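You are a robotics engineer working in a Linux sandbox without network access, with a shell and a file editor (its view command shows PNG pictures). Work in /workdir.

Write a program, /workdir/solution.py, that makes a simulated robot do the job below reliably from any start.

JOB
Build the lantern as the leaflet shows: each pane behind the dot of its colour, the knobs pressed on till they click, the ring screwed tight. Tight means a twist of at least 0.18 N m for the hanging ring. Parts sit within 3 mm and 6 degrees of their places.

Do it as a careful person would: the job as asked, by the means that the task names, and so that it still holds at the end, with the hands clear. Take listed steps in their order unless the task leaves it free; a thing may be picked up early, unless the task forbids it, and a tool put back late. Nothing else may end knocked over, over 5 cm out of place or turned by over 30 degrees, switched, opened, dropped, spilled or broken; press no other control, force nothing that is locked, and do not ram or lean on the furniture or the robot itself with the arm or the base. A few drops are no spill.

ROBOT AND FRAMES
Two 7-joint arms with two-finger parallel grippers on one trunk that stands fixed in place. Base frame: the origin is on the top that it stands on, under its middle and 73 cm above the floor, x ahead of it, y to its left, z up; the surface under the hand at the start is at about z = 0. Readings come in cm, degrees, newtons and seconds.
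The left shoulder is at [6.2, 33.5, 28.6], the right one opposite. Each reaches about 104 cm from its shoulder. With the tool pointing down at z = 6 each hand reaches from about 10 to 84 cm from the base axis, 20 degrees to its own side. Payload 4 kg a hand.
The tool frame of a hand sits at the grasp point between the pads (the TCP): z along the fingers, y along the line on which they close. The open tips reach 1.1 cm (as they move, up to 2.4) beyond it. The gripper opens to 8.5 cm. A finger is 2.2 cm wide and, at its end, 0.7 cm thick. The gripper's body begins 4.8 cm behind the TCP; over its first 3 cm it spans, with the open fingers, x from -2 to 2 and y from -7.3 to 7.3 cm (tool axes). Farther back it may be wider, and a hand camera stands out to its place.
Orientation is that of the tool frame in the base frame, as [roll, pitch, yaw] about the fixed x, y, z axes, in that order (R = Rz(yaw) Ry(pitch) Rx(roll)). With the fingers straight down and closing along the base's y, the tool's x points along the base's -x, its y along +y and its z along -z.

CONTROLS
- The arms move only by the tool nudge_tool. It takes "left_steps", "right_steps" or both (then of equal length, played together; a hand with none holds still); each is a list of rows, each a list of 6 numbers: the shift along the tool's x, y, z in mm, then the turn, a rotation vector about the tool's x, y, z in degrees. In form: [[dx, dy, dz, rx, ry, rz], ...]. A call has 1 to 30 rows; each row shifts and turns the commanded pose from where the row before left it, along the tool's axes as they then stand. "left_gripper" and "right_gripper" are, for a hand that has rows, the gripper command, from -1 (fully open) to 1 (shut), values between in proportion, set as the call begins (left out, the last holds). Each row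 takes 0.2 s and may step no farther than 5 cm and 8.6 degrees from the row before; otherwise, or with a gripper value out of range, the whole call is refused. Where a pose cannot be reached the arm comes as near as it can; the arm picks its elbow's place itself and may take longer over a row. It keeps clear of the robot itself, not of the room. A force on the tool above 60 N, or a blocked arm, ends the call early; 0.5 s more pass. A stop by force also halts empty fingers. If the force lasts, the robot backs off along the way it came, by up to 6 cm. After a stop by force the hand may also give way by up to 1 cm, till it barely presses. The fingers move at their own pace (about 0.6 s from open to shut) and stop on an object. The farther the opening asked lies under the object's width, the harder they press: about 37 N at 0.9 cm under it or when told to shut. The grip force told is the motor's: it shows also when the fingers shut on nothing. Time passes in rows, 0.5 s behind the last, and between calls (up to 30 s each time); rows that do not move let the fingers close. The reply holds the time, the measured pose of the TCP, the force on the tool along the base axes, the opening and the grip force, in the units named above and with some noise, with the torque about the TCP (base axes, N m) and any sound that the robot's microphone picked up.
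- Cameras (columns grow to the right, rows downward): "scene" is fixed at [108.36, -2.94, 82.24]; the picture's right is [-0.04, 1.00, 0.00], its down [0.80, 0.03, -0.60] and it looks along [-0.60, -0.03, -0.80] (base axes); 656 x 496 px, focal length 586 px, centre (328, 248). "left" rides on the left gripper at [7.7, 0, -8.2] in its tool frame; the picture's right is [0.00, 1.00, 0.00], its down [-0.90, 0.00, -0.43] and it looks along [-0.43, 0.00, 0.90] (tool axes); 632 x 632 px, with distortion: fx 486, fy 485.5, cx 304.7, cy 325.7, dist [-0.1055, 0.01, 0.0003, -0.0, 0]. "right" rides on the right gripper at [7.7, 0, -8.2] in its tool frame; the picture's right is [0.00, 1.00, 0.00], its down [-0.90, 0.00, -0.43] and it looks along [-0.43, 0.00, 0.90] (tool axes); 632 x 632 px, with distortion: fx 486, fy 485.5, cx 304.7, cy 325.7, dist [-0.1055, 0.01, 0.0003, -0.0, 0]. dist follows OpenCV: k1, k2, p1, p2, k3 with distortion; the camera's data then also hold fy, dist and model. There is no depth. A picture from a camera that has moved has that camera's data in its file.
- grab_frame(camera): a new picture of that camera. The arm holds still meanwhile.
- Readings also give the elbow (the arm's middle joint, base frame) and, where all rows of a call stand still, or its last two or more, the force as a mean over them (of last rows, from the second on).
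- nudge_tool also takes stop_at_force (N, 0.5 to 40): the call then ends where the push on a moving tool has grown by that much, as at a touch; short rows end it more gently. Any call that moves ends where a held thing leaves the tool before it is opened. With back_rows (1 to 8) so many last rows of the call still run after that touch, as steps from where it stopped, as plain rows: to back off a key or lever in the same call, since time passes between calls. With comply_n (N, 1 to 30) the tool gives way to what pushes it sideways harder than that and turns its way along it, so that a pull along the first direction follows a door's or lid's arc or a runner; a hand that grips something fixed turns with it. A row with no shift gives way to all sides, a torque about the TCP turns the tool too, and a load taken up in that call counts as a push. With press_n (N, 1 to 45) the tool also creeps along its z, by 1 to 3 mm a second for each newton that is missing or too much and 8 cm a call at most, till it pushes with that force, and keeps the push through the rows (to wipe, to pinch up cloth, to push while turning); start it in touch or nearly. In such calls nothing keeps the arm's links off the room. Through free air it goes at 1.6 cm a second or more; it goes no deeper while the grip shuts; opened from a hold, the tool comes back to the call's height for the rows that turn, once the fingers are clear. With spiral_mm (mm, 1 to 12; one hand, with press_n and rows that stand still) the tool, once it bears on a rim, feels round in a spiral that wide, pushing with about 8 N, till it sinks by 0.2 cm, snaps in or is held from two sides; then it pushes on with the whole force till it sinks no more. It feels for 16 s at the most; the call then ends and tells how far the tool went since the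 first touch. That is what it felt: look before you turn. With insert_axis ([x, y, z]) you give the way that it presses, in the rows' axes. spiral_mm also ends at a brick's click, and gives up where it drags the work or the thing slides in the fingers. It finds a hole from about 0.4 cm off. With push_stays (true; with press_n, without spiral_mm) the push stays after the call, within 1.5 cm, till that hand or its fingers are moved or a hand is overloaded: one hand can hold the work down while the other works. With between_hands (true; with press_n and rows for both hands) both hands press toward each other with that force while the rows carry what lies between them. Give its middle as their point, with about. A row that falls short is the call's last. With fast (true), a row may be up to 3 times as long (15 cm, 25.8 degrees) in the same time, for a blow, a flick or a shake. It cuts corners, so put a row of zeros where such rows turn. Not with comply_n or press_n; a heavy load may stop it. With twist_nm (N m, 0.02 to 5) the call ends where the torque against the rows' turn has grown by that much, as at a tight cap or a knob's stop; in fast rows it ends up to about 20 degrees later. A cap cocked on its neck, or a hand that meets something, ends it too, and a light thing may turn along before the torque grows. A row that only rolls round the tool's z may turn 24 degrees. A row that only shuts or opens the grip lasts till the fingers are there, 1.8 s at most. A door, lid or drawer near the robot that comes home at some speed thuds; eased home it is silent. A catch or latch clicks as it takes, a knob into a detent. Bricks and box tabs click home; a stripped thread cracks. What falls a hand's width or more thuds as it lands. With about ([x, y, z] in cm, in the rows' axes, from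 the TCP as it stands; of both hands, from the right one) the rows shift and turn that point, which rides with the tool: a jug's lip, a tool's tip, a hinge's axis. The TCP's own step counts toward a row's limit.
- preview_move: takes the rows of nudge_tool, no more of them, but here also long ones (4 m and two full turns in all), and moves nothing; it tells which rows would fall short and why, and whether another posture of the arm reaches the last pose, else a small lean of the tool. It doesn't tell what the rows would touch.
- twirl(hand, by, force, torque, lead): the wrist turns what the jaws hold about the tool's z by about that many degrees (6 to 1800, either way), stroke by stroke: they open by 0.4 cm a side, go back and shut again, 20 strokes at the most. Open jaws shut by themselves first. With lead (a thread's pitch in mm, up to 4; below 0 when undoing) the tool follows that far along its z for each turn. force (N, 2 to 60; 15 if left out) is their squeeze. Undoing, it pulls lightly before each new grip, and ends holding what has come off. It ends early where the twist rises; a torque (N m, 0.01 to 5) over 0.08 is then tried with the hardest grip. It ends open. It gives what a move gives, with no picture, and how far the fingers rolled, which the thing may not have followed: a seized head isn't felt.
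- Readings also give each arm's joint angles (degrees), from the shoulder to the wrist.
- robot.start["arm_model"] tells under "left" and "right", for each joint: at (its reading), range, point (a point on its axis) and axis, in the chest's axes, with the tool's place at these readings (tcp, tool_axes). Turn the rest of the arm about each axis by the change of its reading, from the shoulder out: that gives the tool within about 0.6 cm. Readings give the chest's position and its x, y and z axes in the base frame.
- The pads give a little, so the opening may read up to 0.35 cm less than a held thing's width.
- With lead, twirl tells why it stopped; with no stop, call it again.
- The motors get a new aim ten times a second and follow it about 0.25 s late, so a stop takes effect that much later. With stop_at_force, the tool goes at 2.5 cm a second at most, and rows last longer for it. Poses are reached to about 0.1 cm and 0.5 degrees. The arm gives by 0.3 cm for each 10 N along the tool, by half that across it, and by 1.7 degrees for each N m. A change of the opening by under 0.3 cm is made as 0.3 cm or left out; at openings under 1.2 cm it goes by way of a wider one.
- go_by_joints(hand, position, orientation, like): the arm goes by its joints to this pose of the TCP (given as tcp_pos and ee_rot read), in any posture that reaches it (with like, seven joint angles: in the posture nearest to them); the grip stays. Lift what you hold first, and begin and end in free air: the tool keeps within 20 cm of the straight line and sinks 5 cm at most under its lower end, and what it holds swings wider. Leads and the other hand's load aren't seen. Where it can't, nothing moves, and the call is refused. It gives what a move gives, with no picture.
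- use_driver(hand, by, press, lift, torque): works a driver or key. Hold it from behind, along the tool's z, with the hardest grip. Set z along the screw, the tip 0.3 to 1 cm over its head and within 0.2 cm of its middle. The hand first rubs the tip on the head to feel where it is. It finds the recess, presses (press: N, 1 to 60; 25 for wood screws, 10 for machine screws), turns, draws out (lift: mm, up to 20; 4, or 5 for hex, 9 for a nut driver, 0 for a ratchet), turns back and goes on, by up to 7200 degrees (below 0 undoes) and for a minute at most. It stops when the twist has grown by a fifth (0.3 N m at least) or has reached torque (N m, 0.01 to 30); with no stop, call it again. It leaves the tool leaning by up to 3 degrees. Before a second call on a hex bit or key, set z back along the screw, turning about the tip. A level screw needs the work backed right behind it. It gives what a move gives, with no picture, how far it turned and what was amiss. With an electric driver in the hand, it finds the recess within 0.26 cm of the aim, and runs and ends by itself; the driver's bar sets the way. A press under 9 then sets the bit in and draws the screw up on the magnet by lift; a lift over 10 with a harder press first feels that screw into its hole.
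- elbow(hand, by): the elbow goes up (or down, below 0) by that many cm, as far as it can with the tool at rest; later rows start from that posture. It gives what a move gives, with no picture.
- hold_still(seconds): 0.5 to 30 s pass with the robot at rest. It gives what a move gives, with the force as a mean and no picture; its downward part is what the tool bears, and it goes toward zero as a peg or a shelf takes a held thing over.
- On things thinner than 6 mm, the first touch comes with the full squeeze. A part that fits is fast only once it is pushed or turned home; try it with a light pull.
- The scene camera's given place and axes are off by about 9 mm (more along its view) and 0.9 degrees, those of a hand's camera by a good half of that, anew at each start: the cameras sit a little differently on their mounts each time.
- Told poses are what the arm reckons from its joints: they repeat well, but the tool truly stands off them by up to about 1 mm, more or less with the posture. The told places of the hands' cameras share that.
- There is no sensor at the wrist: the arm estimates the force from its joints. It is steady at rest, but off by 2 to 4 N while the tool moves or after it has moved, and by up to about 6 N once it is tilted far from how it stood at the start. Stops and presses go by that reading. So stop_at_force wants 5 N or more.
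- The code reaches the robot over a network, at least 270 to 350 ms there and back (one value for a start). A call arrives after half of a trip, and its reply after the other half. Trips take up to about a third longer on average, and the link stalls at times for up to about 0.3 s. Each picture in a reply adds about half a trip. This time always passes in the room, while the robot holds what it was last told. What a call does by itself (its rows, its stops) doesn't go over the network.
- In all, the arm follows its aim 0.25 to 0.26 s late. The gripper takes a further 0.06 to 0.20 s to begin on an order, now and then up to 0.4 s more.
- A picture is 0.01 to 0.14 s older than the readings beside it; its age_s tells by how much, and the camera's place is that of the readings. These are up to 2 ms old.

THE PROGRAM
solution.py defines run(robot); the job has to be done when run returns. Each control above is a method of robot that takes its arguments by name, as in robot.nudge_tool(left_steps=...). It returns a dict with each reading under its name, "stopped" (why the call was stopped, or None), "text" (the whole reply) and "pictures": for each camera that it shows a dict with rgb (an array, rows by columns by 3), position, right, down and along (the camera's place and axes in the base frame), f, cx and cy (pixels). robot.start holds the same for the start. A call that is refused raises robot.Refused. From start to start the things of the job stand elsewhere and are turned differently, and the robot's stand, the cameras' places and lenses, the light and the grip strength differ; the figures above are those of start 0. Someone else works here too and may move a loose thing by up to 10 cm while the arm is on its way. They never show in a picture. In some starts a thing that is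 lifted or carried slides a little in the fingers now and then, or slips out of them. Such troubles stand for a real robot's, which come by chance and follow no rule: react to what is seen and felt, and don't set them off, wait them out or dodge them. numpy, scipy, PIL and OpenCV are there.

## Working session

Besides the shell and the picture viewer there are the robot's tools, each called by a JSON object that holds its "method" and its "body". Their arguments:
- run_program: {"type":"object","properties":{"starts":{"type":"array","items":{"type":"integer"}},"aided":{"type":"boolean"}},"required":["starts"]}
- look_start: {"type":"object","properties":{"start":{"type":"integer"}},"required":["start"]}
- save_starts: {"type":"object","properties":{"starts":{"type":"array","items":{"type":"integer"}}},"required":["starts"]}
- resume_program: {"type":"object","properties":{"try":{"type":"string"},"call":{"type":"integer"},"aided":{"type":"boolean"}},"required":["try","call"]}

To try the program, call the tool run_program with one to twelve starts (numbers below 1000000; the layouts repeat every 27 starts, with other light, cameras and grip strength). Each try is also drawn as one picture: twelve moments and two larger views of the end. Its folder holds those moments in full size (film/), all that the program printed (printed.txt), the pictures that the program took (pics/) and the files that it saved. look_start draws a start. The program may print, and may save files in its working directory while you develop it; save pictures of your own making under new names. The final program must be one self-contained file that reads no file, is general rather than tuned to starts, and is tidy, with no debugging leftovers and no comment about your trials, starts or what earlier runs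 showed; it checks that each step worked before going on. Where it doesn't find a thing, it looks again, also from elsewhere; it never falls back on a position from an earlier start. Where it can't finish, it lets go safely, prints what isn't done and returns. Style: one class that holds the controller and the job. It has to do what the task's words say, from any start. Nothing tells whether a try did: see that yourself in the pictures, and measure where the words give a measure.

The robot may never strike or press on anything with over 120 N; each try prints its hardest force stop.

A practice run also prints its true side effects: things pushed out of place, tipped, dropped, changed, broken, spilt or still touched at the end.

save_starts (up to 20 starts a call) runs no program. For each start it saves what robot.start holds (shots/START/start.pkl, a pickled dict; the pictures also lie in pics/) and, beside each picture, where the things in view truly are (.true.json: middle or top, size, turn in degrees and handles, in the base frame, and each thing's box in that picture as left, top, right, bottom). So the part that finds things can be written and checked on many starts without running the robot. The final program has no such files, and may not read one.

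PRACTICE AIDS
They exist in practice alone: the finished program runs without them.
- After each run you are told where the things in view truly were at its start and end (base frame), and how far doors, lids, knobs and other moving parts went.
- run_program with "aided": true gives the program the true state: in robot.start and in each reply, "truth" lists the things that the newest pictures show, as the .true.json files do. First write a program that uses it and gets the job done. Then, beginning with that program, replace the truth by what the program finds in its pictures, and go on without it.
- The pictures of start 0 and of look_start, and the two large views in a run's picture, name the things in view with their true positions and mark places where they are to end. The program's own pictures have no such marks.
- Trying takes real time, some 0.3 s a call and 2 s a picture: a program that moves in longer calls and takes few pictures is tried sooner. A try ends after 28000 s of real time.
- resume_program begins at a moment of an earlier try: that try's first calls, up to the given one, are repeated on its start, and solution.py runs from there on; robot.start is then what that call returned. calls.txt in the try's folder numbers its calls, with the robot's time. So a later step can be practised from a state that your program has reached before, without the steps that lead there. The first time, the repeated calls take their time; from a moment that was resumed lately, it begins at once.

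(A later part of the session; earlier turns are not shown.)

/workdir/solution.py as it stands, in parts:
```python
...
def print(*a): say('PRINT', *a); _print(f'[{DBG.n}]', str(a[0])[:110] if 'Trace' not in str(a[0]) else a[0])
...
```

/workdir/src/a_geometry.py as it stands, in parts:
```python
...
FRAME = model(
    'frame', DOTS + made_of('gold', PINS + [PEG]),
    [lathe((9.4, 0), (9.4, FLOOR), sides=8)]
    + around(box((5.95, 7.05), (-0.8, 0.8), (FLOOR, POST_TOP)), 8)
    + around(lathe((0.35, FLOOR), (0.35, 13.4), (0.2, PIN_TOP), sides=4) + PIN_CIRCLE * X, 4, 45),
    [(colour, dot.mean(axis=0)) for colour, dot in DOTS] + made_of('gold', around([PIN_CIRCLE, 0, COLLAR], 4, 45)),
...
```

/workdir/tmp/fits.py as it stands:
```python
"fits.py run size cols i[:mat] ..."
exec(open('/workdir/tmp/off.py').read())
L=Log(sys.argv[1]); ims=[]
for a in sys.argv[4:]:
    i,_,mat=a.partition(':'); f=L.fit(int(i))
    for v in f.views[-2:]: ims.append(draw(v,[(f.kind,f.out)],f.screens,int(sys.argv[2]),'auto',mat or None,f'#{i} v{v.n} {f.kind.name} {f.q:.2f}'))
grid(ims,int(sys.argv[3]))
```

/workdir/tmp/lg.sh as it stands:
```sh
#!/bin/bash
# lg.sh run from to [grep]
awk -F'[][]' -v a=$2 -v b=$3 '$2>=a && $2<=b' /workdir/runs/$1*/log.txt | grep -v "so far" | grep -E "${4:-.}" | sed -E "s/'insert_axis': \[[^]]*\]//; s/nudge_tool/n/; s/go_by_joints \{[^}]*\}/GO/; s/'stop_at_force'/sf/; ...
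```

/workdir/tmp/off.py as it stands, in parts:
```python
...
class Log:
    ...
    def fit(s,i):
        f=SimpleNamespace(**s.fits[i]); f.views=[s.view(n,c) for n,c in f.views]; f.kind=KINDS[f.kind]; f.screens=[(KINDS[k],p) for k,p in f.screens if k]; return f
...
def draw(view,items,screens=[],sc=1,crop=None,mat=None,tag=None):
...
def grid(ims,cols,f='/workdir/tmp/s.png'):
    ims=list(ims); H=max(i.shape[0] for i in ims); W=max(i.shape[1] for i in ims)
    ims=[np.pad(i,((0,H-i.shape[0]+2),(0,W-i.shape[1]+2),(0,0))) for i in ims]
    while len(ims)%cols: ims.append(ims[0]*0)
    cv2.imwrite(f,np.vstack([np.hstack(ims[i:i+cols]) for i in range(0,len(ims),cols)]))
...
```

```bash
cd /workdir && for r in 28 29 39 43; do W=170 tmp/lg.sh 015_start$r 500 900 "slide_on ring|twist_nm': 0.8|= take ring|fit#.* ring v.[0-9]+. q" | tail -9; echo; done; ls dev; cat dev/x*.py | head -40
```

```text
[734] = take ring width 0.56 hold [ 0. -0. 4.52] 
[737] fit#604 ring v[737] q 0.62 d [0. 0.06 0. ] [-0. 0. 0.1] -> (48.72 -5.08 28.40 tilt 0.1 yaw 92.0 ax 2)
[737] fit#605 ring v[737] q 0.67 d [0.09 0. 0.03] [0. 1.6 0.1] -> (48.72 -4.99 28.37 tilt 1.6 yaw 92.0 ax -84)
[740] fit#607 ring v[740] q 0.29 d [ 0. -0.06 0. ] [-0. 0. -0.1] -> (48.45 0.87 23.25 tilt 0.1 yaw 92.2 ax 2)
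[740] fit#608 ring v[740] q 0.29 d [-0.41 -0.01 0.03] [-0. -7. 0.] -> (48.45 0.46 23.22 tilt 7.0 yaw 92.2 ax 92)
[742] = slide_on ring short [-0.06 0.03 0.7 ] 
[743] n {'press_n': 6  'twist_nm': 0.8} t 2273.9 [48.51 0.83 26.47] [-179.7 -0.1 -86.8] F [-0.2 -0.7 5.6] T [-0.04 0.02 -0.06] w 0.56 
[744] n {'press_n': 6  'twist_nm': 0.8} t 2278.4 [48.54 0.81 26.44] [-179.9 0.2 -176.4] F [0.8 -0.7 6.0] T [0.01 -0.08 -0.06] w 0.56 
[833] fit#611 ring v[833] q 0.75 d [0. 0.01 0. ] [-0.6 0.6 0.9] -> (48.44 0.89 21.37 tilt 0.8 yaw -118.1 ax 48)

[582] = take ring width 0.56 hold [-0. -0.01 4.54] 
[585] fit#511 ring v[585] q 0.46 d [0. 0.02 0. ] [-0. 0. 0.1] -> (47.85 -13.05 28.23 tilt 0.1 yaw 90.5 ax -102)
[585] fit#512 ring v[585] q 0.64 d [0.1 0.01 0.07] [0. 1.8 0.1] -> (47.85 -12.95 28.17 tilt 1.9 yaw 90.5 ax -90)
[588] fit#514 ring v[588] q 0.27 d [-0. -0.01 0. ] [0. 0. 0.2] -> (47.79 -9.98 23.27 tilt 0.0 yaw 90.3 ax -177)
[588] fit#515 ring v[588] q 0.41 d [0.04 0.01 0.14] [0. 0.9 0. ] -> (47.80 -9.94 23.13 tilt 0.9 yaw 90.3 ax -90)
[590] = slide_on ring short [ 0.07 -0. 0.77] 
[591] n {'press_n': 6  'twist_nm': 0.8} t 1685.7 [47.82 -9.99 26.51] [-179.7 0.0 -88.8] F [2.0 3.6 5.9] T [-0.24 0.24 0.26] w 0.56 
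[592] n {'press_n': 6  'twist_nm': 0.8} t 1690.4 [47.86 -10.02 26.48] [-179.9 0.2 175.6] F [1.6 3.2 5.0] T [-0.23 0.14 0.19] w 0.56 
[662] fit#518 ring v[662] q 0.75 d [-0. 0.02 0. ] [-0.4 0.3 1. ] -> (47.85 -9.89 21.31 tilt 0.5 yaw -110.7 ax 61)

[651] = take ring width 0.54 hold [-0.04 0.01 4.55] 
[654] fit#529 ring v[654] q 0.58 d [0. 0.1 0. ] [ 0.1 0. -0.1] -> (48.37 -11.41 28.25 tilt 0.3 yaw 93.8 ax 43)
[654] fit#530 ring v[654] q 0.60 d [ 0.03 -0. 0.04] [0. 0.6 0. ] -> (48.36 -11.38 28.21 tilt 0.5 yaw 93.7 ax -49)
[657] fit#532 ring v[657] q 0.39 d [-0. -0.03 0. ] [ 0. -0. 0.1] -> (48.02 -5.51 23.20 tilt 0.2 yaw 93.7 ax 142)
[657] fit#533 ring v[657] q 0.48 d [-0.39 -0.02 -0.04] [ 0. -6.9 0. ] -> (48.03 -5.90 23.23 tilt 7.0 yaw 93.6 ax 94)
[659] = slide_on ring short [-0.03 -0.01 0.75] 
[660] n {'press_n': 6  'twist_nm': 0.8} t 1823.9 [47.9 -5.49 26.5] [-179.7 -0.1 -86.2] F [0.6 0.0 6.2] T [-0.23 0.07 0.03] w 0.54 
[661] n {'press_n': 6  'twist_nm': 0.8} t 1828.5 [47.87 -5.44 26.49] [180.0 0.1 177.7] F [-0.6 -0.1 4.0] T [-0.3 -0.12 0.05] w 0.54 
[735] fit#536 ring v[735] q 0.75 d [0.01 0.03 0. ] [-0.5 0.3 0.9] -> (47.97 -5.38 21.24 tilt 0.6 yaw -109.9 ax 58)

[726] = take ring width 0.56 hold [ 0.03 -0.01 4.58] 
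[729] fit#577 ring v[729] q 0.53 d [0. 0.02 0. ] [-0.1 0. 0.2] -> (45.89 -8.92 28.28 tilt 0.1 yaw -95.9 ax 129)
[729] fit#578 ring v[729] q 0.51 d [ 0.08 -0. -0.01] [-0. 1.6 0. ] -> (45.89 -8.84 28.29 tilt 1.5 yaw -95.9 ax -100)
[732] fit#580 ring v[732] q 0.39 d [-0. 0.04 -0. ] [ 0. -0. 0.] -> (46.55 -3.05 23.25 tilt 0.2 yaw -95.5 ax 108)
[732] fit#581 ring v[732] q 0.47 d [-0.45 -0. -0.02] [ 0. -7.9 0. ] -> (46.50 -3.50 23.28 tilt 8.1 yaw -95.6 ax 85)
[734] = slide_on ring short [ 0.06 -0.01 0.7 ] 
[735] n {'press_n': 6  'twist_nm': 0.8} t 2165.3 [46.44 -3.1 26.54] [-179.8 -0.1 -92.2] F [1.0 0.6 4.7] T [-0.11 0.25 0.32] w 0.56 
[736] n {'press_n': 6  'twist_nm': 0.8} t 2169.8 [46.42 -3.07 26.5] [180.0 0.2 179.0] F [0.4 0.4 5.7] T [0.08 0.19 0.2] w 0.56 
[815] fit#584 ring v[815] q 0.73 d [0.06 0.1 0. ] [0.2 0.1 0.6] -> (46.52 -2.88 21.26 tilt 0.2 yaw 57.0 ax -69)

base.py
debug.py
e1.py
e2.py
e3.py
e4.py
kin.py
mk.py
x1.py
x2.py
def EXPERIMENT(b):
    b.survey(); checkpoint(b,'end')
def _screw(self):
    sign = 1
    def report(tag):
        say('SCREW', tag, 'j7', self.joints[6], 'z', self.tool[2, 3].round(2), 'F', self.reading[self.hand + '_ft_force'], 'T', self.reading[self.hand + '_wrist_torque'], 'w', self.width)
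    j = self.joints[6]
    self.move(raised(self.aimed, 0.1))
    self.move(self.aimed @ turn(Z, -20 if j > 0 else 20))
    sign = np.sign((self.joints[6] - j) * (-1 if j > 0 else 1))
    say('SCREW sign', sign)
    back = sign * self.joints[6] + 135
    while back > 1:
        self.move(self.aimed @ turn(Z, -min(back, 90))); back -= min(back, 90)
    self.press(6); report('start')
    limits = [0.3, 0.45, 0.6, 0.9, 1.3, 2.0] if MODE % 2 else [0.3, 0.45]
    total = 0
    for k in range(40):
        room = 135 - sign * self.joints[6]
        if room < 10:
            self.jaws(4.0); report('open')
            self.move(self.aimed @ turn(Z, -90)); self.move(self.aimed @ turn(Z, -90)); self.look()
            self.jaws(0); report('shut')
            continue
        n = int(min(room, 90) / 6)
        j = self.joints[6]
        stopped = self.press(6 if MODE < 2 else 15, [[0, 0, 0, 0, 0, 6.0]] * n + [[0.0] * 6] * 2, twist_nm=limits[0])
        total += sign * (self.joints[6] - j)
        report(f'total {total:.0f} limit {limits[0]} stopped {stopped}')
        if stopped:
            self.call('hold_still', seconds=1); report('rest'); self.look()
            limits.pop(0)
            if not limits: return
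LanternBuilder.screw_tight = _screw
def EXPERIMENT(b):
    global MODE
    MODE = {45.51: 0, 36.49: 1, 45.91: 2, 45.96: 3, 43.64: 1, 36.63: 0, 36.55: 2, 45.13: 3}.get(b.reading['left_tcp_pos'][0], 0)
    say('MODE', MODE)
    b.survey()
    for step in range(6, 11):
```

```bash
cd /workdir && cat > dev/knob_base.py <<'EOF'
S=[0.0]*6
class E:
    def __init__(s,robot): s.r=robot; s.last=robot.start; s.snapped=False
    def do(s,tag,fn,**a):
        r=getattr(s.r,fn)(**a); s.last=r
        heard=r['text'].partition('heard')[2].partition('\n')[0]
        s.snapped|='snap' in heard
        print(tag,r['time_s'],r['right_tcp_pos'],r['right_ee_rot'],'F',r['right_ft_force'],'T',r['right_wrist_torque'],heard,(r['stopped'] or '')[:30])
    def n(s,tag,rows,**a): s.do(tag,'nudge_tool',right_steps=rows,**a)
    def hold(s,t): s.do('hold','hold_still',seconds=t)
    def feel(s): s.n('feel',[[0,0,2.5,0,0,0]]*9+[S],stop_at_force=7)
    def up(s): s.n('up',[[0,0,-15,0,0,0]]*2+[S])
EOF
cat dev/knob_base.py > solution.py; cat >> solution.py <<'EOF'
def run(robot):
    e=E(robot); e.feel()
    for f in (12,20,32,45):
        e.n(f'press{f}',[S]*5,press_n=f); e.hold(4)
    e.hold(10)
    for f in (32,20,12,6):
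        e.n(f'press{f}',[S]*5,press_n=f)
    e.up()
EOF
```

```text
(no output)
```

{"method": "resume_program", "body": {"try": "015_start28", "call": 468}}

```text
start 28: the program ran to its end; ended at 1442 s after 15 calls; force stops 0; side effects: none; picture: runs/016_start28/film.png
truly, at the start (base frame, cm): lantern frame middle [48.4, 0.8, 7.6], turned -178.0 degrees; lantern candlestick middle [32.5, 12.0, 4.6], turned -89.0 degrees; drip pan middle [39.6, 20.9, 1.4], turned 135.0 degrees; lantern candle middle [28.8, 15.5, 3.3], turned -133.0 degrees; red lantern pane middle [64.3, -18.2, 6.8], turned 139.0 degrees; yellow lantern pane middle [65.8, -27.1, 6.8], turned 139.0 degrees; green lantern pane middle [65.8, -11.8, 6.8], turned 139.0 degrees; blue lantern pane middle [71.9, -24.7, 6.8], turned 139.0 degrees; red lantern pane middle [56.7, -27.0, 6.8], turned 139.0 degrees; yellow lantern pane middle [73.4, -18.4, 6.8], turned 139.0 degrees; green lantern pane middle [58.2, -20.6, 6.8], turned 139.0 degrees; blue lantern pane middle [64.3, -33.5, 6.8], turned 139.0 degrees; lantern roof middle [15.3, 19.8, 5.0], turned 69.0 degrees; lantern crown middle [18.3, 38.5, 0.9], turned 92.0 degrees; smoke hood middle [32.6, 32.3, 1.4], turned 30.0 degrees; acorn knob middle [67.8, -5.6, 1.9], turned 139.0 degrees
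truly, at the end (base frame, cm): lantern frame middle [48.5, 0.8, 7.6], turned -177.0 degrees; lantern candlestick middle [48.5, 0.9, 5.6], turned 64.0 degrees; drip pan middle [48.6, 0.8, 7.7], turned -140.0 degrees; lantern candle middle [48.5, 0.9, 10.3], turned -18.0 degrees; red lantern pane middle [54.0, 3.5, 7.8], turned 115.0 degrees; green lantern pane middle [51.1, -4.7, 7.8], turned -155.0 degrees; yellow lantern pane middle [50.6, 6.6, 7.8], turned 160.0 degrees; blue lantern pane middle [54.3, -1.2, 7.8], turned -110.0 degrees; lantern roof middle [48.5, 0.8, 18.1], turned -177.0 degrees; lantern crown middle [18.3, 38.5, 0.9], turned 92.0 degrees; smoke hood middle [32.6, 32.3, 1.4], turned 30.0 degrees; acorn knob middle [54.5, -4.6, 15.4], turned -11.0 degrees; acorn knob middle [72.0, -9.2, 1.9], turned 139.0 degrees; acorn knob middle [42.5, 6.3, 15.3], turned 134.0 degrees; acorn knob middle [80.3, -16.4, 1.9], turned 139.0 degrees; hanging ring middle [25.3, 5.8, 3.0], turned 135.0 degrees
feel 1395.0 [54.49, -4.59, 18.84] [-179.8, -0.1, 149.9] F [-0.5, -0.4, 2.5] T [0.1, -0.03, -0.09]  stopped in row 10 (right hand)
press12 1396.8 [54.54, -4.56, 18.8] [180.0, 0.0, 149.9] F [-3.0, -2.3, 12.8] T [0.09, 0.06, -0.12]  
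hold 1401.7 [54.54, -4.56, 18.81] [180.0, 0.0, 149.9] F [-3.0, -2.4, 12.9] T [0.09, 0.05, -0.12]  
press20 1403.6 [54.66, -4.52, 18.74] [179.7, 0.2, 149.9] F [-2.8, -2.0, 18.9] T [0.12, 0.12, -0.09]  
hold 1408.6 [54.66, -4.52, 18.74] [179.7, 0.2, 149.9] F [-2.6, -2.1, 19.1] T [0.13, 0.12, -0.11]  
press32 1410.5 [54.76, -4.5, 18.73] [179.4, 0.4, 149.9] F [-5.3, -5.0, 32.3] T [0.05, 0.26, -0.08]  
hold 1415.4 [54.75, -4.5, 18.72] [179.4, 0.4, 149.9] F [-5.3, -5.1, 32.7] T [0.07, 0.29, -0.09]  
press45 1417.3 [55.0, -4.48, 18.71] [179.0, 0.9, 149.8] F [-5.7, -5.8, 43.9] T [-0.12, 0.1, 0.01]  
hold 1422.1 [55.0, -4.48, 18.7] [179.0, 0.9, 149.8] F [-5.7, -5.9, 44.0] T [-0.1, 0.11, -0.01]  
hold 1433.0 [55.0, -4.48, 18.7] [179.0, 0.9, 149.8] F [-5.8, -5.8, 43.8] T [-0.12, 0.11, 0.0]  
press32 1434.9 [54.81, -4.5, 18.74] [179.4, 0.5, 149.8] F [-4.2, -4.3, 32.5] T [-0.08, 0.5, 0.13]  
press20 1436.8 [54.73, -4.49, 18.75] [179.6, 0.3, 149.8] F [-1.4, -2.3, 20.0] T [0.12, 0.37, 0.12]  
press12 1438.7 [54.63, -4.53, 18.82] [179.8, 0.1, 149.9] F [0.4, -1.4, 12.1] T [0.02, 0.48, 0.05]  
press6 1440.6 [54.55, -4.54, 18.83] [-180.0, 0.0, 149.8] F [1.9, -0.5, 5.5] T [0.07, 0.4, 0.03]  
up 1442.1 [54.47, -4.59, 21.38] [179.9, 0.0, 149.8] F [0.8, 0.3, 0.0] T [-0.01, 0.29, -0.13]
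```

```bash
cd /workdir && cat dev/knob_base.py > solution.py; cat >> solution.py <<'EOF'
import numpy as np
from scipy.spatial.transform import Rotation
def run(robot):
    e=E(robot); e.feel()
    R=Rotation.from_euler('xyz',e.last['right_ee_rot'],degrees=True).as_matrix()
    def step(v): return (np.array(v,float)@R).tolist()+[0,0,0]
    e.n('press30',[S]*5,press_n=30)
    for v in ([-1,-1,0],[-1,-1,0],[-1,-1,0],[1,-1,0],[1,1,0],[1,1,0],[-1,1,0],[-1,1,0],[-1,-1,0],[-1,-1,0]):
        e.n(f'shift{v}',[step(v)]+[S]*3,press_n=30)
        if e.snapped: break
    for a in (8,-16,8):
        if e.snapped: break
        e.n(f'roll{a}',[[0,0,0,0,0,a/2]]*2+[S]*3,press_n=30)
    e.up()
EOF
```

```text
(no output)
```

{"method": "resume_program", "body": {"try": "015_start28", "call": 468}}

```text
start 28: the program ran to its end; ended at 1404 s after 6 calls; force stops 0; side effects: none; picture: runs/017_start28/film.png
truly, at the start (base frame, cm): lantern frame middle [48.4, 0.8, 7.6], turned -178.0 degrees; lantern candlestick middle [32.5, 12.0, 4.6], turned -89.0 degrees; drip pan middle [39.6, 20.9, 1.4], turned 135.0 degrees; lantern candle middle [28.8, 15.5, 3.3], turned -133.0 degrees; red lantern pane middle [64.3, -18.2, 6.8], turned 139.0 degrees; yellow lantern pane middle [65.8, -27.1, 6.8], turned 139.0 degrees; green lantern pane middle [65.8, -11.8, 6.8], turned 139.0 degrees; blue lantern pane middle [71.9, -24.7, 6.8], turned 139.0 degrees; red lantern pane middle [56.7, -27.0, 6.8], turned 139.0 degrees; yellow lantern pane middle [73.4, -18.4, 6.8], turned 139.0 degrees; green lantern pane middle [58.2, -20.6, 6.8], turned 139.0 degrees; blue lantern pane middle [64.3, -33.5, 6.8], turned 139.0 degrees; lantern roof middle [15.3,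 19.8, 5.0], turned 69.0 degrees; lantern crown middle [18.3, 38.5, 0.9], turned 92.0 degrees; smoke hood middle [32.6, 32.3, 1.4], turned 30.0 degrees; acorn knob middle [67.8, -5.6, 1.9], turned 139.0 degrees
truly, at the end (base frame, cm): lantern frame middle [48.4, 0.8, 7.6], turned -178.0 degrees; red lantern pane middle [54.0, 3.5, 7.8], turned 115.0 degrees; green lantern pane middle [51.1, -4.7, 7.8], turned -155.0 degrees; yellow lantern pane middle [50.6, 6.6, 7.8], turned 160.0 degrees; blue lantern pane middle [54.3, -1.3, 7.8], turned -110.0 degrees; lantern roof middle [48.5, 0.8, 18.1], turned -178.0 degrees; lantern crown middle [18.3, 38.5, 0.9], turned 92.0 degrees; smoke hood middle [32.6, 32.3, 1.4], turned 30.0 degrees; acorn knob middle [54.4, -4.7, 15.3], turned -10.0 degrees; acorn knob middle [72.0, -9.2, 1.9], turned 139.0 degrees; acorn knob middle [42.5, 6.3, 15.3], turned 134.0 degrees; acorn knob middle [80.3, -16.4, 1.9], turned 139.0 degrees; hanging ring middle [25.3, 5.8, 3.0], turned 135.0 degrees; lantern pane board middle [67.9, -20.9, 1.5], turned 139.0 degrees; lantern leaflet middle [23.9, -19.1, 13.3], turned 141.0 degrees; lantern roof board middle [26.2, 20.5, 1.0], turned 135.0 degrees
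feel 1395.0 [54.49, -4.59, 18.84] [-179.8, -0.1, 149.9] F [-0.5, -0.4, 2.5] T [0.1, -0.03, -0.09]  stopped in row 10 (right hand)
press30 1396.8 [54.69, -4.5, 18.75] [179.5, 0.3, 149.9] F [-5.2, -3.5, 29.3] T [-0.11, 0.22, 0.0]  
shift[-1, -1, 0] 1398.5 [54.65, -4.52, 18.75] [179.4, 0.4, 149.9] F [-3.6, -2.4, 29.4] T [-0.16, 0.25, 0.01]  
shift[-1, -1, 0] 1400.2 [54.63, -4.58, 18.73] [179.3, 0.4, 149.9] F [-3.4, -2.2, 30.0] T [-0.08, 0.24, 0.0]  
shift[-1, -1, 0] 1402.0 [54.48, -4.6, 18.68] [179.1, 0.5, 149.9] F [-1.1, -1.5, 29.2] T [0.1, 0.42, -0.07] : snap 
up 1403.4 [54.15, -4.92, 19.68] [179.9, -0.1, 149.9] F [1.1, -0.5, -1.5] T [0.14, 0.35, -0.05]
```

```bash
cd /workdir; W=170 tmp/lg.sh 015_start53 418 462 'fit#|PRINT|=|GO|TEXT|stopped' | awk '!/fit#/ || ++n<40' | head -70
```

```text
[419] fit#489 roof v[415 419] q 0.79 d [0. 0.04 0.01] [-0.6 -0.2 0.1] -> (14.43 16.87 0.77 tilt 0.6 yaw 25.1 ax 108)
[419] fit#490 roof v[415 419] q 0.76 d [ 0.01 -0.02 -0.02] [-0. -0. -0.1] -> (14.43 16.88 0.78 tilt 0.0 yaw 25.0 ax 101)
[423] = take roof width 3.2 hold [1.29 0.01 6.41] 
[426] fit#491 roof v[426] q 0.72 d [0. 0. 0.] [0.1 0. 0. ] -> (52.00 0.30 21.10 tilt 0.3 yaw -71.4 ax 63)
[426] fit#492 roof v[426] q 0.74 d [0.01 0. 0.02] [-0. 0.3 -0. ] -> (52.00 0.30 21.08 tilt 0.5 yaw -71.3 ax 42)
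[426] fit#493 frame v[426] q 0.00 d [0. 0. 0.] [0. 0. 0.] -> (46.63 -2.02 0.00 tilt 0.0 yaw 18.5 ax 0)
[426] fit#494 frame v[426] q 0.13 d [-0.08 -0.11 0.04] [-0. -0. 0.5] -> (55.92 -9.31 0.04 tilt 0.0 yaw -50.5 ax 180)
[426] fit#495 frame v[426] q 0.00 d [0. 0. 0.] [0. 0. 0.] -> (47.20 0.00 0.00 tilt 0.0 yaw 12.0 ax 0)
[426] fit#496 frame v[426] q 0.13 d [-0.01 -0.18 0. ] [0. 0. 0.6] -> (45.99 -4.18 0.00 tilt 0.0 yaw 48.6 ax -88)
[426] fit#497 frame v[426] q 0.22 d [-0.12 -0.39 -0. ] [ 0. -0. 0.1] -> (46.28 -4.39 -0.00 tilt 0.0 yaw 45.1 ax -113)
[428] fit#498 frame v[428] q 0.00 d [0. 0. 0.] [0. 0. 0.] -> (46.63 -2.02 0.00 tilt 0.0 yaw 18.5 ax 0)
[428] fit#499 frame v[428] q 0.00 d [0. 0. 0.] [0. 0. 0.] -> (67.60 4.80 0.00 tilt 0.0 yaw -54.0 ax 0)
[428] fit#500 frame v[428] q 0.00 d [0. 0. 0.] [0. 0. 0.] -> (67.20 5.20 0.00 tilt 0.0 yaw -57.0 ax 0)
[428] fit#501 frame v[428] q 0.00 d [0. 0. 0.] [0. 0. 0.] -> (67.20 5.60 0.00 tilt 0.0 yaw -60.0 ax 0)
[428] fit#502 frame v[428] q 0.00 d [0. 0. 0.] [0. 0. 0.] -> (67.60 4.40 0.00 tilt 0.0 yaw -51.0 ax 0)
[430] fit#503 frame v[430] q 0.00 d [0. 0. 0.] [0. 0. 0.] -> (46.63 -2.02 0.00 tilt 0.0 yaw 18.5 ax 0)
[430] fit#504 frame v[430] q 0.17 d [-0.17 -0.2 0. ] [ 0. -0. 0.4] -> (26.63 -6.20 0.00 tilt 0.0 yaw -62.6 ax -155)
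[430] fit#505 frame v[430] q 0.17 d [-0.1 0.3 0. ] [-0. 0. 0.9] -> (26.30 -6.10 0.00 tilt 0.0 yaw -65.1 ax 87)
[430] fit#506 frame v[430] q 0.17 d [ 0.09 -0.29 0. ] [ 0. 0. -0.8] -> (26.89 -6.29 0.00 tilt 0.0 yaw -60.8 ax -15)
[430] fit#507 frame v[430] q 0.31 d [0.28 0.05 0. ] [-0. 0. -0.5] -> (33.08 -5.55 0.00 tilt 0.0 yaw 74.5 ax 16)
[432] fit#508 frame v[432] q 0.00 d [0. 0. 0.] [0. 0. 0.] -> (46.63 -2.02 0.00 tilt 0.0 yaw 18.5 ax 0)
[432] fit#509 frame v[432] q 0.14 d [ 0.46 -0.34 -0. ] [0. 0. 0.9] -> (28.46 12.46 -0.00 tilt 0.0 yaw -11.1 ax -32)
[432] fit#510 frame v[432] q 0.27 d [ 0.17 0.26 -0. ] [-0. 0. 0.5] -> (66.57 4.26 -0.00 tilt 0.0 yaw -47.5 ax 48)
[432] fit#511 frame v[432] q 0.28 d [-0.1 -0.31 -0. ] [ 0. -0. 0.] -> (67.90 4.09 -0.00 tilt 0.0 yaw -57.0 ax -110)
[432] fit#512 frame v[432] q 0.31 d [ 0.18 -0.17 -0. ] [0. 0. 0.6] -> (66.98 4.23 -0.00 tilt 0.0 yaw -50.4 ax -55)
[434] fit#513 frame v[434] q 0.00 d [0. 0. 0.] [0. 0. 0.] -> (46.63 -2.02 0.00 tilt 0.0 yaw 18.5 ax 0)
[434] fit#514 frame v[434] q 0.29 d [-0.15 -0.21 -0. ] [ 0. -0. 2.5] -> (67.45 0.59 -0.00 tilt 0.0 yaw 35.5 ax -132)
[434] fit#515 frame v[434] q 0.30 d [-0.35 -0.24 -0. ] [ 0. -0. 4.1] -> (67.65 0.56 -0.00 tilt 0.0 yaw 34.1 ax -107)
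[434] fit#516 frame v[434] q 0.61 d [ 0.31 -0.42 -0. ] [ 0. 0. -0.3] -> (62.71 -5.22 -0.00 tilt 0.0 yaw 95.7 ax -79)
[434] fit#517 frame v[434] q 0.70 d [-0.14 -0.16 -0. ] [ 0. -0. -0.6] -> (61.46 -7.36 -0.00 tilt 0.0 yaw -66.6 ax -143)
[434] = find_lantern 
[437] fit#518 roof v[437] q 0.60 d [ 0. -0.01 0. ] [-0. 0. 0.] -> (64.05 -6.03 21.22 tilt 0.0 yaw -66.5 ax 106)
[437] fit#519 roof v[437] q 0.76 d [ 0.01 -0. 0.11] [-0. 0.3 -0. ] -> (64.06 -6.02 21.11 tilt 0.3 yaw -66.5 ax 28)
[437] fit#520 frame v[437] q 0.00 d [0. 0. 0.] [0. 0. 0.] -> (61.46 -7.36 0.00 tilt 0.0 yaw -66.6 ax 0)
[437] fit#521 frame v[437] q 0.13 d [0.11 0.62 0.01] [ 0. -0. -5.9] -> (44.51 2.62 0.01 tilt 0.0 yaw 15.1 ax -111)
[437] fit#522 frame v[437] q 0.14 d [ 0.11 -0.15 0. ] [ 0. 0. -0.3] -> (44.51 2.65 0.00 tilt 0.0 yaw 14.7 ax -89)
[437] fit#523 frame v[437] q 0.14 d [0.11 0.24 0. ] [ 0. -0. -3.1] -> (44.51 2.64 0.00 tilt 0.0 yaw 14.9 ax -103)
[437] fit#524 frame v[437] q 0.07 d [0.06 0.13 0. ] [-0. -0. 0.4] -> (44.46 1.33 0.00 tilt 0.0 yaw -155.6 ax 149)
[439] fit#525 frame v[439] q 0.00 d [0. 0. 0.] [0. 0. 0.] -> (61.46 -7.36 0.00 tilt 0.0 yaw -66.6 ax 0)
[439] fit#526 frame v[439] q 0.84 d [ 0.2 -0.36 -0.01] [ 0. 0. -2.2] -> (46.60 -1.96 -0.01 tilt 0.0 yaw 18.8 ax -27)
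[439] fit#527 frame v[439] q 0.84 d [-0.19 0.03 -0.01] [0. 0. 0.7] -> (46.61 -1.97 -0.01 tilt 0.0 yaw 18.7 ax -29)
[439] = find_lantern 
[447] = find_lantern 
[459] = find_lantern 
[459] PRINT roof: the lantern does not stay put
[460] GO t 1357.9 [14.59 16.5 24.76] [180.0 14.4 -64.9] F [0.9 0.2 -0.2] T [0.03 0.01 0.08] w 2.11 stopped (left hand): the held thing left the tool; the commanded pose i
[460] TEXT heard: thud
[460] PRINT roof: a swing was cut short: stopped (left hand): the held thing left the tool; the commanded pose is now the measured one
[460] = let_go 
[460] PRINT Traceback (most recent call last):
```

```bash
cd /workdir && cat > tmp/v1.py <<'EOF'
exec(open('/workdir/tmp/off.py').read())
L=Log('015_start53'); T=L.fit(493).pose
ims=[]
for i in (493,498,503,508,517,526):
    f=L.fit(i); v=f.views[-1]
    ims.append(draw(v,[(FRAME,T if i<517 else f.out)],f.screens,0.62,None,None,f'v{v.n}'))
grid(ims,3)
EOF
python tmp/v1.py
```

```text
(no output)
```

View /workdir/tmp/s.png

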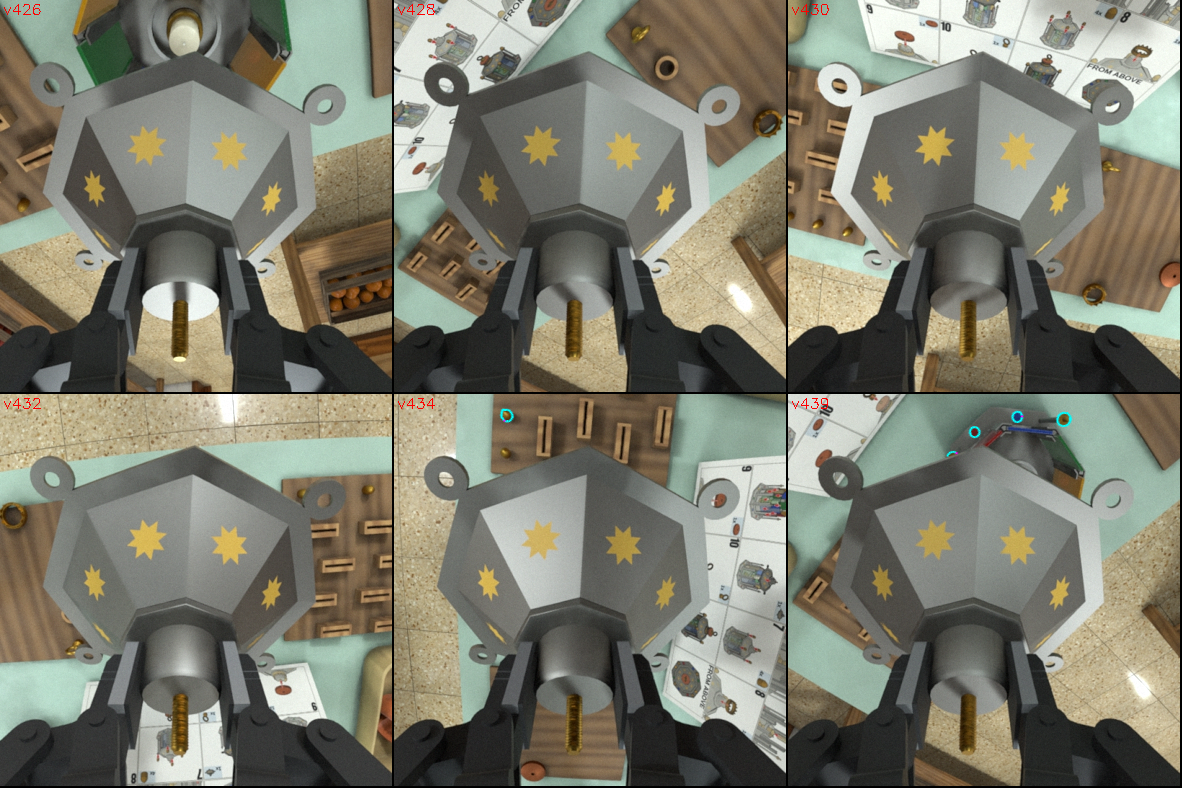

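```bash
cd /workdir && W=220 tmp/lg.sh 015_start37 528 546 | cut -c1-220 | head -40; grep -h REFUSED runs/015*/log.txt | cut -c1-200 | sed -E 's/^\[[0-9]+\] *//' | sort | uniq -c
```

```text
[528] n {sf: 7.0} t 1460.5 [49.31 6.91 20.53] [-179.9 14.8 51.8] F [0.2 0.8 0.1] T [-0.28 0.07 0.0] w 4.15 stopped in row 13 (left hand): FORCE
[528] = slide_on crown short [0.03 0.05 0.28] 
[529] n {'left_gripper': -0.14} t 1462.3 [49.34 6.93 20.54] [-179.6 14.6 51.8] F [-0.2 0.2 0.1] T [-0.23 0.0 -0.02] w 4.9 
[530] n {} t 1464.0 [49.8 7.5 23.41] [-179.6 14.6 51.8] F [0.5 -0.4 -0.6] T [-0.13 0.06 -0.05] w 4.9 
[531] fit#517 roof v[531] q 0.66 d [-0.03 0.02 0.04] [ 0.1 -0.2 -0.2] -> (49.00 6.47 13.92 tilt 0.2 yaw -128.9 ax -160)
[531] fit#518 crown v[531] q 0.79 d [-0.05 -0.08 0.04] [-0.9 1.9 4.3] -> (48.94 6.39 17.76 tilt 2.1 yaw 95.3 ax 28)
[531] = sits crown True (48.94 6.39 17.76 tilt 2.1 yaw 95.3 ax 28) q 0.79 views 1 off [-0.05 -0.08 0.04] 
[531] = install crown 
[531] CHECKPOINT smoke hood
[531] = plan smoke hood None 
[531] = plan smoke hood cost 2.04 right h 0.4 hold [ 0.85 -0. 2.19] axis [-0.26 0. -0.97] 
[532] n {} t 1468.8 [49.75 7.52 27.66] [-179.7 14.6 51.8] F [0.3 0.5 -1.5] T [-0.11 0.1 0.04] w 4.9 
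[533] GO t 1473.7 [37.16 54.75 39.98] [179.9 0.2 35.0] F [0.4 0.0 -0.6] T [-0.19 0.15 -0.01] w 4.9 
[534] n {'right_gripper': -1.0} t 1476.2 [37.12 -54.76 39.95] [180.0 0.0 -34.9] F [3.1 0.0 -5.0] T [0.06 0.33 0.26] w 8.53 
[535] GO t 1483.5 [26.92 32.25 26.73] [-179.9 14.6 -39.8] F [1.8 1.6 -2.7] T [-0.21 0.31 0.24] w 8.53 
[536] n {sf: 10} t 1485.9 [27.7 33.97 24.77] [180.0 14.6 -39.8] F [3.4 2.6 -2.7] T [-0.3 0.44 0.38] w 8.53 
[537] n {sf: 10} t 1490.0 [27.67 34.02 17.76] [180.0 14.6 -39.8] F [3.1 3.3 -2.3] T [-0.51 0.51 0.42] w 8.53 
[538] fit#519 smoke hood v[538] q 0.53 d [-0.11 0.18 -0. ] [-0. -0. -3.3] -> (20.12 40.50 0.21 tilt 0.5 yaw -2.9 ax 133)
[538] fit#520 smoke hood v[538] q 0.63 d [-0.13 0.11 -0. ] [-0. -0. -3.9] -> (19.99 40.61 -0.00 tilt 0.0 yaw -6.8 ax 157)
[539] n {} t 1492.9 [27.74 33.97 24.84] [180.0 14.6 -39.8] F [-0.1 1.7 -3.7] T [-0.25 0.0 0.11] w 8.53 
[540] n {} t 1494.5 [26.88 32.21 26.65] [180.0 14.6 -39.8] F [1.6 1.3 -4.0] T [0.0 0.36 0.18] w 8.53 
[540] REFUSED go_by_joints it found no way there; nothing moved
[541] GO t 1502.5 [23.16 34.91 25.92] [179.9 -8.3 92.2] F [1.3 1.4 -1.7] T [-0.16 0.04 0.29] w 8.53 
[541] REFUSED go_by_joints it found no way there; nothing moved
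[542] GO t 1507.4 [21.19 36.34 26.11] [169.5 1.4 158.4] F [2.7 -0.7 -5.9] T [0.3 0.04 0.16] w 8.53 
[542] REFUSED go_by_joints it found no way there; nothing moved
[542] REFUSED go_by_joints it found no way there; nothing moved
[542] PRINT smoke hood: a move was refused: it found no way there; nothing moved
[542] = let_go 
[542] CHECKPOINT smoke hood
[542] = plan smoke hood None 
[542] = plan smoke hood cost 2.04 right h 0.4 hold [0.85 0. 2.19] axis [-0.26 -0. -0.97] 
[543] n {'right_gripper': -1.0} t 1512.3 [21.19 36.34 26.1] [169.5 1.4 158.4] F [2.7 -0.7 -5.7] T [0.3 0.03 0.17] w 8.53 
[544] n {} t 1513.8 [21.17 36.36 27.31] [169.5 1.4 158.4] F [1.2 0.9 -4.8] T [0.03 -0.1 0.01] w 8.53 
[545] GO t 1516.4 [21.86 36.51 26.78] [-179.9 -25.6 140.0] F [2.0 1.5 -1.5] T [-0.22 0.29 0.52] w 8.53 
[546] n {sf: 10} t 1518.8 [22.62 38.38 24.98] [-179.9 -25.5 140.1] F [0.8 1.5 -4.2] T [-0.24 0.35 0.27] w 8.53 
     50 REFUSED go_by_joints it found no way there; nothing moved
```

```bash
cd /workdir && W=170 tmp/lg.sh 015_start39 552 640 'fit#|PRINT|= |sf: 7|stop_at_force.: 7|gripper|TEXT' | cut -c1-165 | head -64
```

```text
[552] fit#495 ring v[552] q 0.92 d [-0.01 0.01 0. ] [ 0. -0. 0.] -> (38.17 9.79 1.75 tilt 96.2 yaw -166.1 ax 106)
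[552] fit#496 ring v[552] q 0.61 d [-0.02 0.01 0. ] [0. 0. 2.4] -> (38.15 9.82 1.86 tilt 101.0 yaw -161.6 ax 108)
[555] n {'left_gripper': -0.06} t 1487.0 [36.75 15.31 26.69] [179.9 29.9 103.9] F [0.0 2.1 2.0] T [-0.37 -0.07 0.1] w 4.59 
[557] fit#497 ring v[552 557] q 0.91 d [ 0.05 -0. 0.02] [-0.4 -0.9 0.4] -> (38.23 9.79 1.77 tilt 96.8 yaw -165.9 ax 106)
[557] fit#498 ring v[552 557] q 0.51 d [-0.01 0.05 -0.02] [-0. 0. 1.6] -> (38.21 9.86 1.84 tilt 101.0 yaw -162.1 ax 108)
[559] n {sf: 7.0} t 1501.2 [37.31 12.93 3.39] [179.3 30.8 104.1] F [-0.1 1.3 1.6] T [-0.29 -0.05 0.14] w 4.59 
[560] n {sf: 7.0} t 1503.3 [37.35 12.96 3.22] [179.3 30.8 104.1] F [-0.3 2.0 5.1] T [-0.14 -0.07 0.07] w 4.59 stopped in row 6 (left hand): FORCE
[562] n {'left_gripper': 0.54} t 1506.7 [37.34 12.97 3.45] [179.3 30.8 104.1] F [1.4 2.9 2.6] T [-0.54 0.09 -0.13] w 1.9 
[563] n {'left_gripper': -0.06} t 1509.5 [37.32 12.97 3.44] [179.3 30.8 104.0] F [-0.4 2.3 2.4] T [-0.35 -0.09 0.11] w 4.49 
[564] PRINT ring: the fingers missed it
[564] = let_go 
[564] = plan ring None 
[564] = plan ring None 
[564] = plan ring cost 4.24 left h 2.7 hold [-2.23 0.1 2.27] axis [ 0.99 -0.04 -0.14] 
[565] n {'left_gripper': -1.0} t 1514.5 [36.95 14.41 5.99] [179.3 30.8 104.0] F [0.1 -0.1 3.6] T [0.21 0.01 -0.05] w 8.47 
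[569] fit#499 ring v[569] q 0.04 d [0.12 0.02 0. ] [ 0. -0. -1.2] -> (38.34 9.81 1.77 tilt 96.8 yaw -167.1 ax 105)
[569] fit#500 ring v[569] q 0.06 d [ 0.05 0.19 -0. ] [-0. -0. -4.1] -> (38.39 10.02 1.86 tilt 101.0 yaw -169.1 ax 101)
[569] PRINT ring: it is not where it was seen before
[569] = let_go 
[581] = spot ring True (38.72 8.50 1.55 tilt 88.9 yaw -159.9 ax 109) q 0.93 
[581] = search ring 
[581] = plan ring None 
[581] = plan ring None 
[581] = plan ring cost 2.12 left h 2.7 hold [-2.7 -0.03 1.55] axis [ 1. 0.01 -0.02] 
[582] n {'left_gripper': -1.0} t 1570.8 [41.3 12.4 24.16] [-179.9 -5.4 39.9] F [-0.4 0.1 2.4] T [-0.09 0.06 -0.04] w 8.47 
[586] fit#511 ring v[586] q 0.88 d [-0.08 -0.03 0. ] [ 0. 0. -1.1] -> (38.64 8.47 1.55 tilt 88.9 yaw -161.0 ax 108)
[586] fit#512 ring v[586] q 0.59 d [ 0.17 -0.02 0. ] [0. 0. 2.8] -> (38.80 8.48 1.86 tilt 101.0 yaw -158.8 ax 111)
[589] n {'left_gripper': -0.06} t 1590.7 [37.78 11.05 26.33] [-179.9 0.0 108.8] F [-0.4 0.5 2.0] T [-0.18 -0.06 -0.12] w 4.49 
[591] fit#513 ring v[586 591] q 0.91 d [0.11 0.04 0.23] [-3.5 -0.3 1.2] -> (38.74 8.52 1.79 tilt 92.3 yaw -161.7 ax 110)
[591] fit#514 ring v[586 591] q 0.53 d [ 0.05 -0.11 0. ] [0. 0. 0.8] -> (38.79 8.43 1.86 tilt 101.0 yaw -159.6 ax 110)
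[593] n {sf: 7.0} t 1604.4 [37.83 11.14 3.19] [-179.3 3.4 110.3] F [-0.6 0.3 3.1] T [-0.15 -0.21 0.13] w 4.49 
[594] n {sf: 7.0} t 1606.5 [37.82 11.16 3.03] [-179.4 3.4 110.3] F [-2.0 0.3 5.1] T [0.14 -0.11 0.05] w 4.49 stopped in row 6 (left hand): FORCE
[596] n {'left_gripper': 0.54} t 1609.9 [37.82 11.14 3.28] [-179.4 3.4 110.3] F [-0.1 0.4 2.6] T [-0.08 -0.18 -0.04] w 1.9 
[597] n {'left_gripper': -0.06} t 1611.9 [37.81 11.19 3.27] [-179.1 3.4 110.3] F [0.5 0.3 0.9] T [-0.11 0.04 -0.08] w 4.52 
[598] PRINT ring: the fingers missed it
[598] = let_go 
[598] = plan ring None 
[598] = plan ring None 
[598] = plan ring cost 4.27 left h 2.7 hold [-2.26 0.06 2.24] axis [ 0.98 -0.02 -0.22] 
[599] n {'left_gripper': -1.0} t 1617.1 [37.8 11.35 6.26] [-179.1 3.4 110.3] F [-1.6 1.2 1.2] T [-0.22 -0.33 0.04] w 8.53 
[603] fit#515 ring v[603] q 0.64 d [-0.48 -0.07 -0. ] [-0. 0. 6.2] -> (38.26 8.45 1.79 tilt 92.3 yaw -155.5 ax 116)
[603] fit#516 ring v[603] q 0.69 d [-0.74 -0.21 0. ] [ 0. 0. -12.] -> (37.51 8.26 1.86 tilt 101.0 yaw -166.2 ax 104)
[606] n {'left_gripper': -0.06} t 1641.8 [33.29 12.15 28.92] [148.5 21.4 95.9] F [-0.2 0.6 2.5] T [-0.11 -0.14 0.02] w 4.52 
[607] TEXT left hand out of reach approached as far as the arm can: row 7 (row 7: joint 4 7 at its end (1 is at the shoulder); short by 1.6 cm and 2.0 degrees)
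[608] fit#517 ring v[603 608] q 0.92 d [-0.1 -0.09 -0.14] [12.3 12.4 -9.3] -> (37.41 8.17 1.72 tilt 86.8 yaw -174.2 ax 95)
[608] fit#518 ring v[603 608] q 0.48 d [ 0.04 -0.11 0.02] [ 0. -0. 0.2] -> (37.44 8.09 1.88 tilt 101.0 yaw -174.6 ax 95)
[610] n {sf: 7.0} t 1657.0 [36.56 10.82 3.91] [160.3 8.4 89.7] F [-1.5 -0.3 2.8] T [-0.04 -0.25 0.04] w 4.52 stopped in row 7 (left hand): FORCE
[611] n {'left_gripper': -0.06} t 1658.6 [36.55 10.83 3.91] [160.3 8.4 89.7] F [-1.2 -0.5 2.7] T [-0.07 -0.28 0.05] w 4.49 
[612] PRINT ring: the fingers met something
[612] = let_go 
[612] = plan ring None 
[612] = plan ring None 
[612] = plan ring cost 2.81 left h 2.7 hold [-2.7 -0.03 1.52] axis [ 1. 0.01 -0.06] 
[613] n {'left_gripper': -1.0} t 1666.7 [35.51 11.28 6.68] [160.3 8.4 89.7] F [-0.1 0.9 1.3] T [-0.14 -0.07 0.14] w 8.53 
[617] fit#519 ring v[617] q 0.85 d [ 0. -0.02 0. ] [ 0. -0. 0.8] -> (37.41 8.15 1.73 tilt 86.8 yaw -173.4 ax 96)
[617] fit#520 ring v[617] q 0.71 d [0. 0.01 0. ] [0. 0. 2.4] -> (37.41 8.19 1.86 tilt 101.0 yaw -171.6 ax 98)
[620] n {'left_gripper': -0.06} t 1691.6 [37.13 10.85 26.35] [179.8 0.0 96.4] F [-0.5 0.8 1.5] T [-0.2 -0.06 0.13] w 4.52 
[622] fit#521 ring v[617 622] q 0.92 d [-0.04 0.01 0.01] [-1.1 -1.1 -0.6] -> (37.38 8.16 1.74 tilt 88.0 yaw -174.2 ax 95)
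[622] fit#522 ring v[617 622] q 0.65 d [ 0.04 -0.13 0.01] [0. 0. 1.1] -> (37.41 8.06 1.87 tilt 101.0 yaw -173.5 ax 97)
[624] n {sf: 7.0} t 1705.3 [37.06 10.86 3.14] [179.1 1.1 95.9] F [-1.0 0.0 3.1] T [-0.2 -0.1 0.02] w 4.52 
[625] n {sf: 7.0} t 1707.7 [37.12 10.83 3.01] [179.1 1.1 95.9] F [-0.5 1.7 3.7] T [-0.53 -0.01 0.1] w 4.52 stopped in row 7 (left hand): FORCE
[627] n {'left_gripper': 0.54} t 1711.0 [37.15 10.86 3.22] [179.0 1.1 95.9] F [-0.7 1.0 2.5] T [-0.27 -0.24 0.14] w 2.99 
[628] = take ring width 2.99 hold [-2.68 -0.02 1.53] 
[633] fit#523 ring v[633] q 0.72 d [ 0. -0. 0.] [0.1 0. 0.4] -> (59.90 42.83 3.20 tilt 11.7 yaw 32.4 ax -69)
```

```bash
cd /workdir && python tmp/fits.py 015_start39 300 4 497 513 517 521; W=170 tmp/lg.sh 015_start28 660 720 'fit#|PRINT|= take|= spot|sf: 7|stop_at_force.: 7|gripper.: 0.5|TEXT' | cut -c1-165 | head -24
```

```text
[660] = spot ring True (32.02 0.56 1.04 tilt 101.0 yaw -156.7 ax 113) q 0.92 
[666] fit#578 ring v[666] q 0.89 d [-0.03 -0.02 -0. ] [-0. 0. 0.6] -> (31.98 0.55 1.04 tilt 101.0 yaw -156.0 ax 114)
[666] fit#579 ring v[666] q 0.89 d [-0.01 -0.01 -0. ] [-0. 0. 0.1] -> (31.97 0.54 1.06 tilt 101.0 yaw -156.0 ax 114)
[671] fit#580 ring v[666 671] q 0.94 d [0.01 0. 0.03] [-2.2 1.7 -1.1] -> (31.98 0.54 1.09 tilt 102.3 yaw -157.1 ax 113)
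[671] fit#581 ring v[666 671] q 0.91 d [-0. 0.01 -0.02] [-0. 0. 0.1] -> (31.98 0.55 1.04 tilt 101.0 yaw -156.5 ax 114)
[673] n {sf: 7.0} t 2036.1 [30.64 3.55 2.6] [-179.8 30.2 113.7] F [0.1 -0.6 0.9] T [0.36 0.19 0.01] w 4.48 
[674] n {sf: 7.0} t 2038.8 [30.62 3.61 2.44] [-179.9 30.2 113.7] F [-0.2 -1.2 1.6] T [0.4 0.19 0.01] w 4.48 stopped in row 7 (right hand): FORCE
[676] n {'right_gripper': 0.54} t 2042.5 [30.62 3.61 2.64] [-179.8 30.2 113.7] F [0.2 -0.3 0.7] T [0.33 0.15 -0.07] w 1.89 
[678] PRINT ring: the fingers missed it
[683] fit#582 ring v[683] q 0.10 d [ 0.6 -0.18 -0. ] [-0. -0. -2.] -> (32.58 0.37 1.04 tilt 101.0 yaw -158.5 ax 112)
[683] fit#583 ring v[683] q 0.11 d [0.01 0. 0. ] [-0. -0. -1.] -> (32.58 0.37 1.06 tilt 101.0 yaw -159.4 ax 111)
[683] PRINT ring: it is not where it was seen before
[696] = spot ring True (35.15 1.23 1.03 tilt 101.0 yaw -77.6 ax -168) q 0.94 
[701] fit#594 ring v[701] q 0.92 d [-0.02 0. 0. ] [0. 0. 0.2] -> (35.14 1.23 1.03 tilt 101.0 yaw -77.4 ax -167)
[701] fit#595 ring v[701] q 0.92 d [ 0. -0.01 0. ] [0. 0. 0.] -> (35.14 1.22 1.06 tilt 101.0 yaw -77.4 ax -167)
[706] fit#596 ring v[701 706] q 0.95 d [-0.03 -0.03 0.14] [ 1.4 -2.5 -0. ] -> (35.11 1.19 1.20 tilt 103.7 yaw -77.4 ax -168)
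[706] fit#597 ring v[701 706] q 0.93 d [0.01 0.01 0.02] [ 0. -0. 0.2] -> (35.14 1.20 1.08 tilt 101.0 yaw -77.4 ax -167)
[708] n {sf: 7.0} t 2150.9 [31.99 0.52 2.7] [-179.8 15.0 -167.2] F [-0.1 -1.9 -1.3] T [0.08 -0.17 0.07] w 4.51 
[709] n {sf: 7.0} t 2153.6 [31.96 0.48 2.42] [-179.9 15.0 -167.2] F [-1.5 -2.0 0.0] T [0.13 -0.21 0.14] w 4.51 stopped in row 8 (left hand): FORCE
[711] n {'left_gripper': 0.54} t 2157.3 [31.99 0.47 2.63] [-179.8 15.0 -167.2] F [-1.1 -1.1 -1.1] T [0.04 -0.2 -0.05] w 3.04 
[712] = take ring width 3.04 hold [-2.72 -0.01 2.34] 
[716] fit#598 ring v[716] q 0.79 d [-0. -0.03 -0. ] [-0. -0. 0.2] -> (63.68 2.76 3.09 tilt 10.8 yaw -0.3 ax -90)
[716] fit#599 ring v[716] q 0.85 d [-0.02 -0. -0.14] [-0. -2.5 0. ] -> (63.68 2.90 3.11 tilt 13.3 yaw -0.3 ax -90)
[718] n {sf: 7.0} t 2188.7 [63.72 4.4 3.52] [179.0 -75.6 -89.2] F [0.4 -0.4 0.9] T [-0.19 0.01 0.0] w 3.04 stopped in row 12 (left hand): FORCE
```

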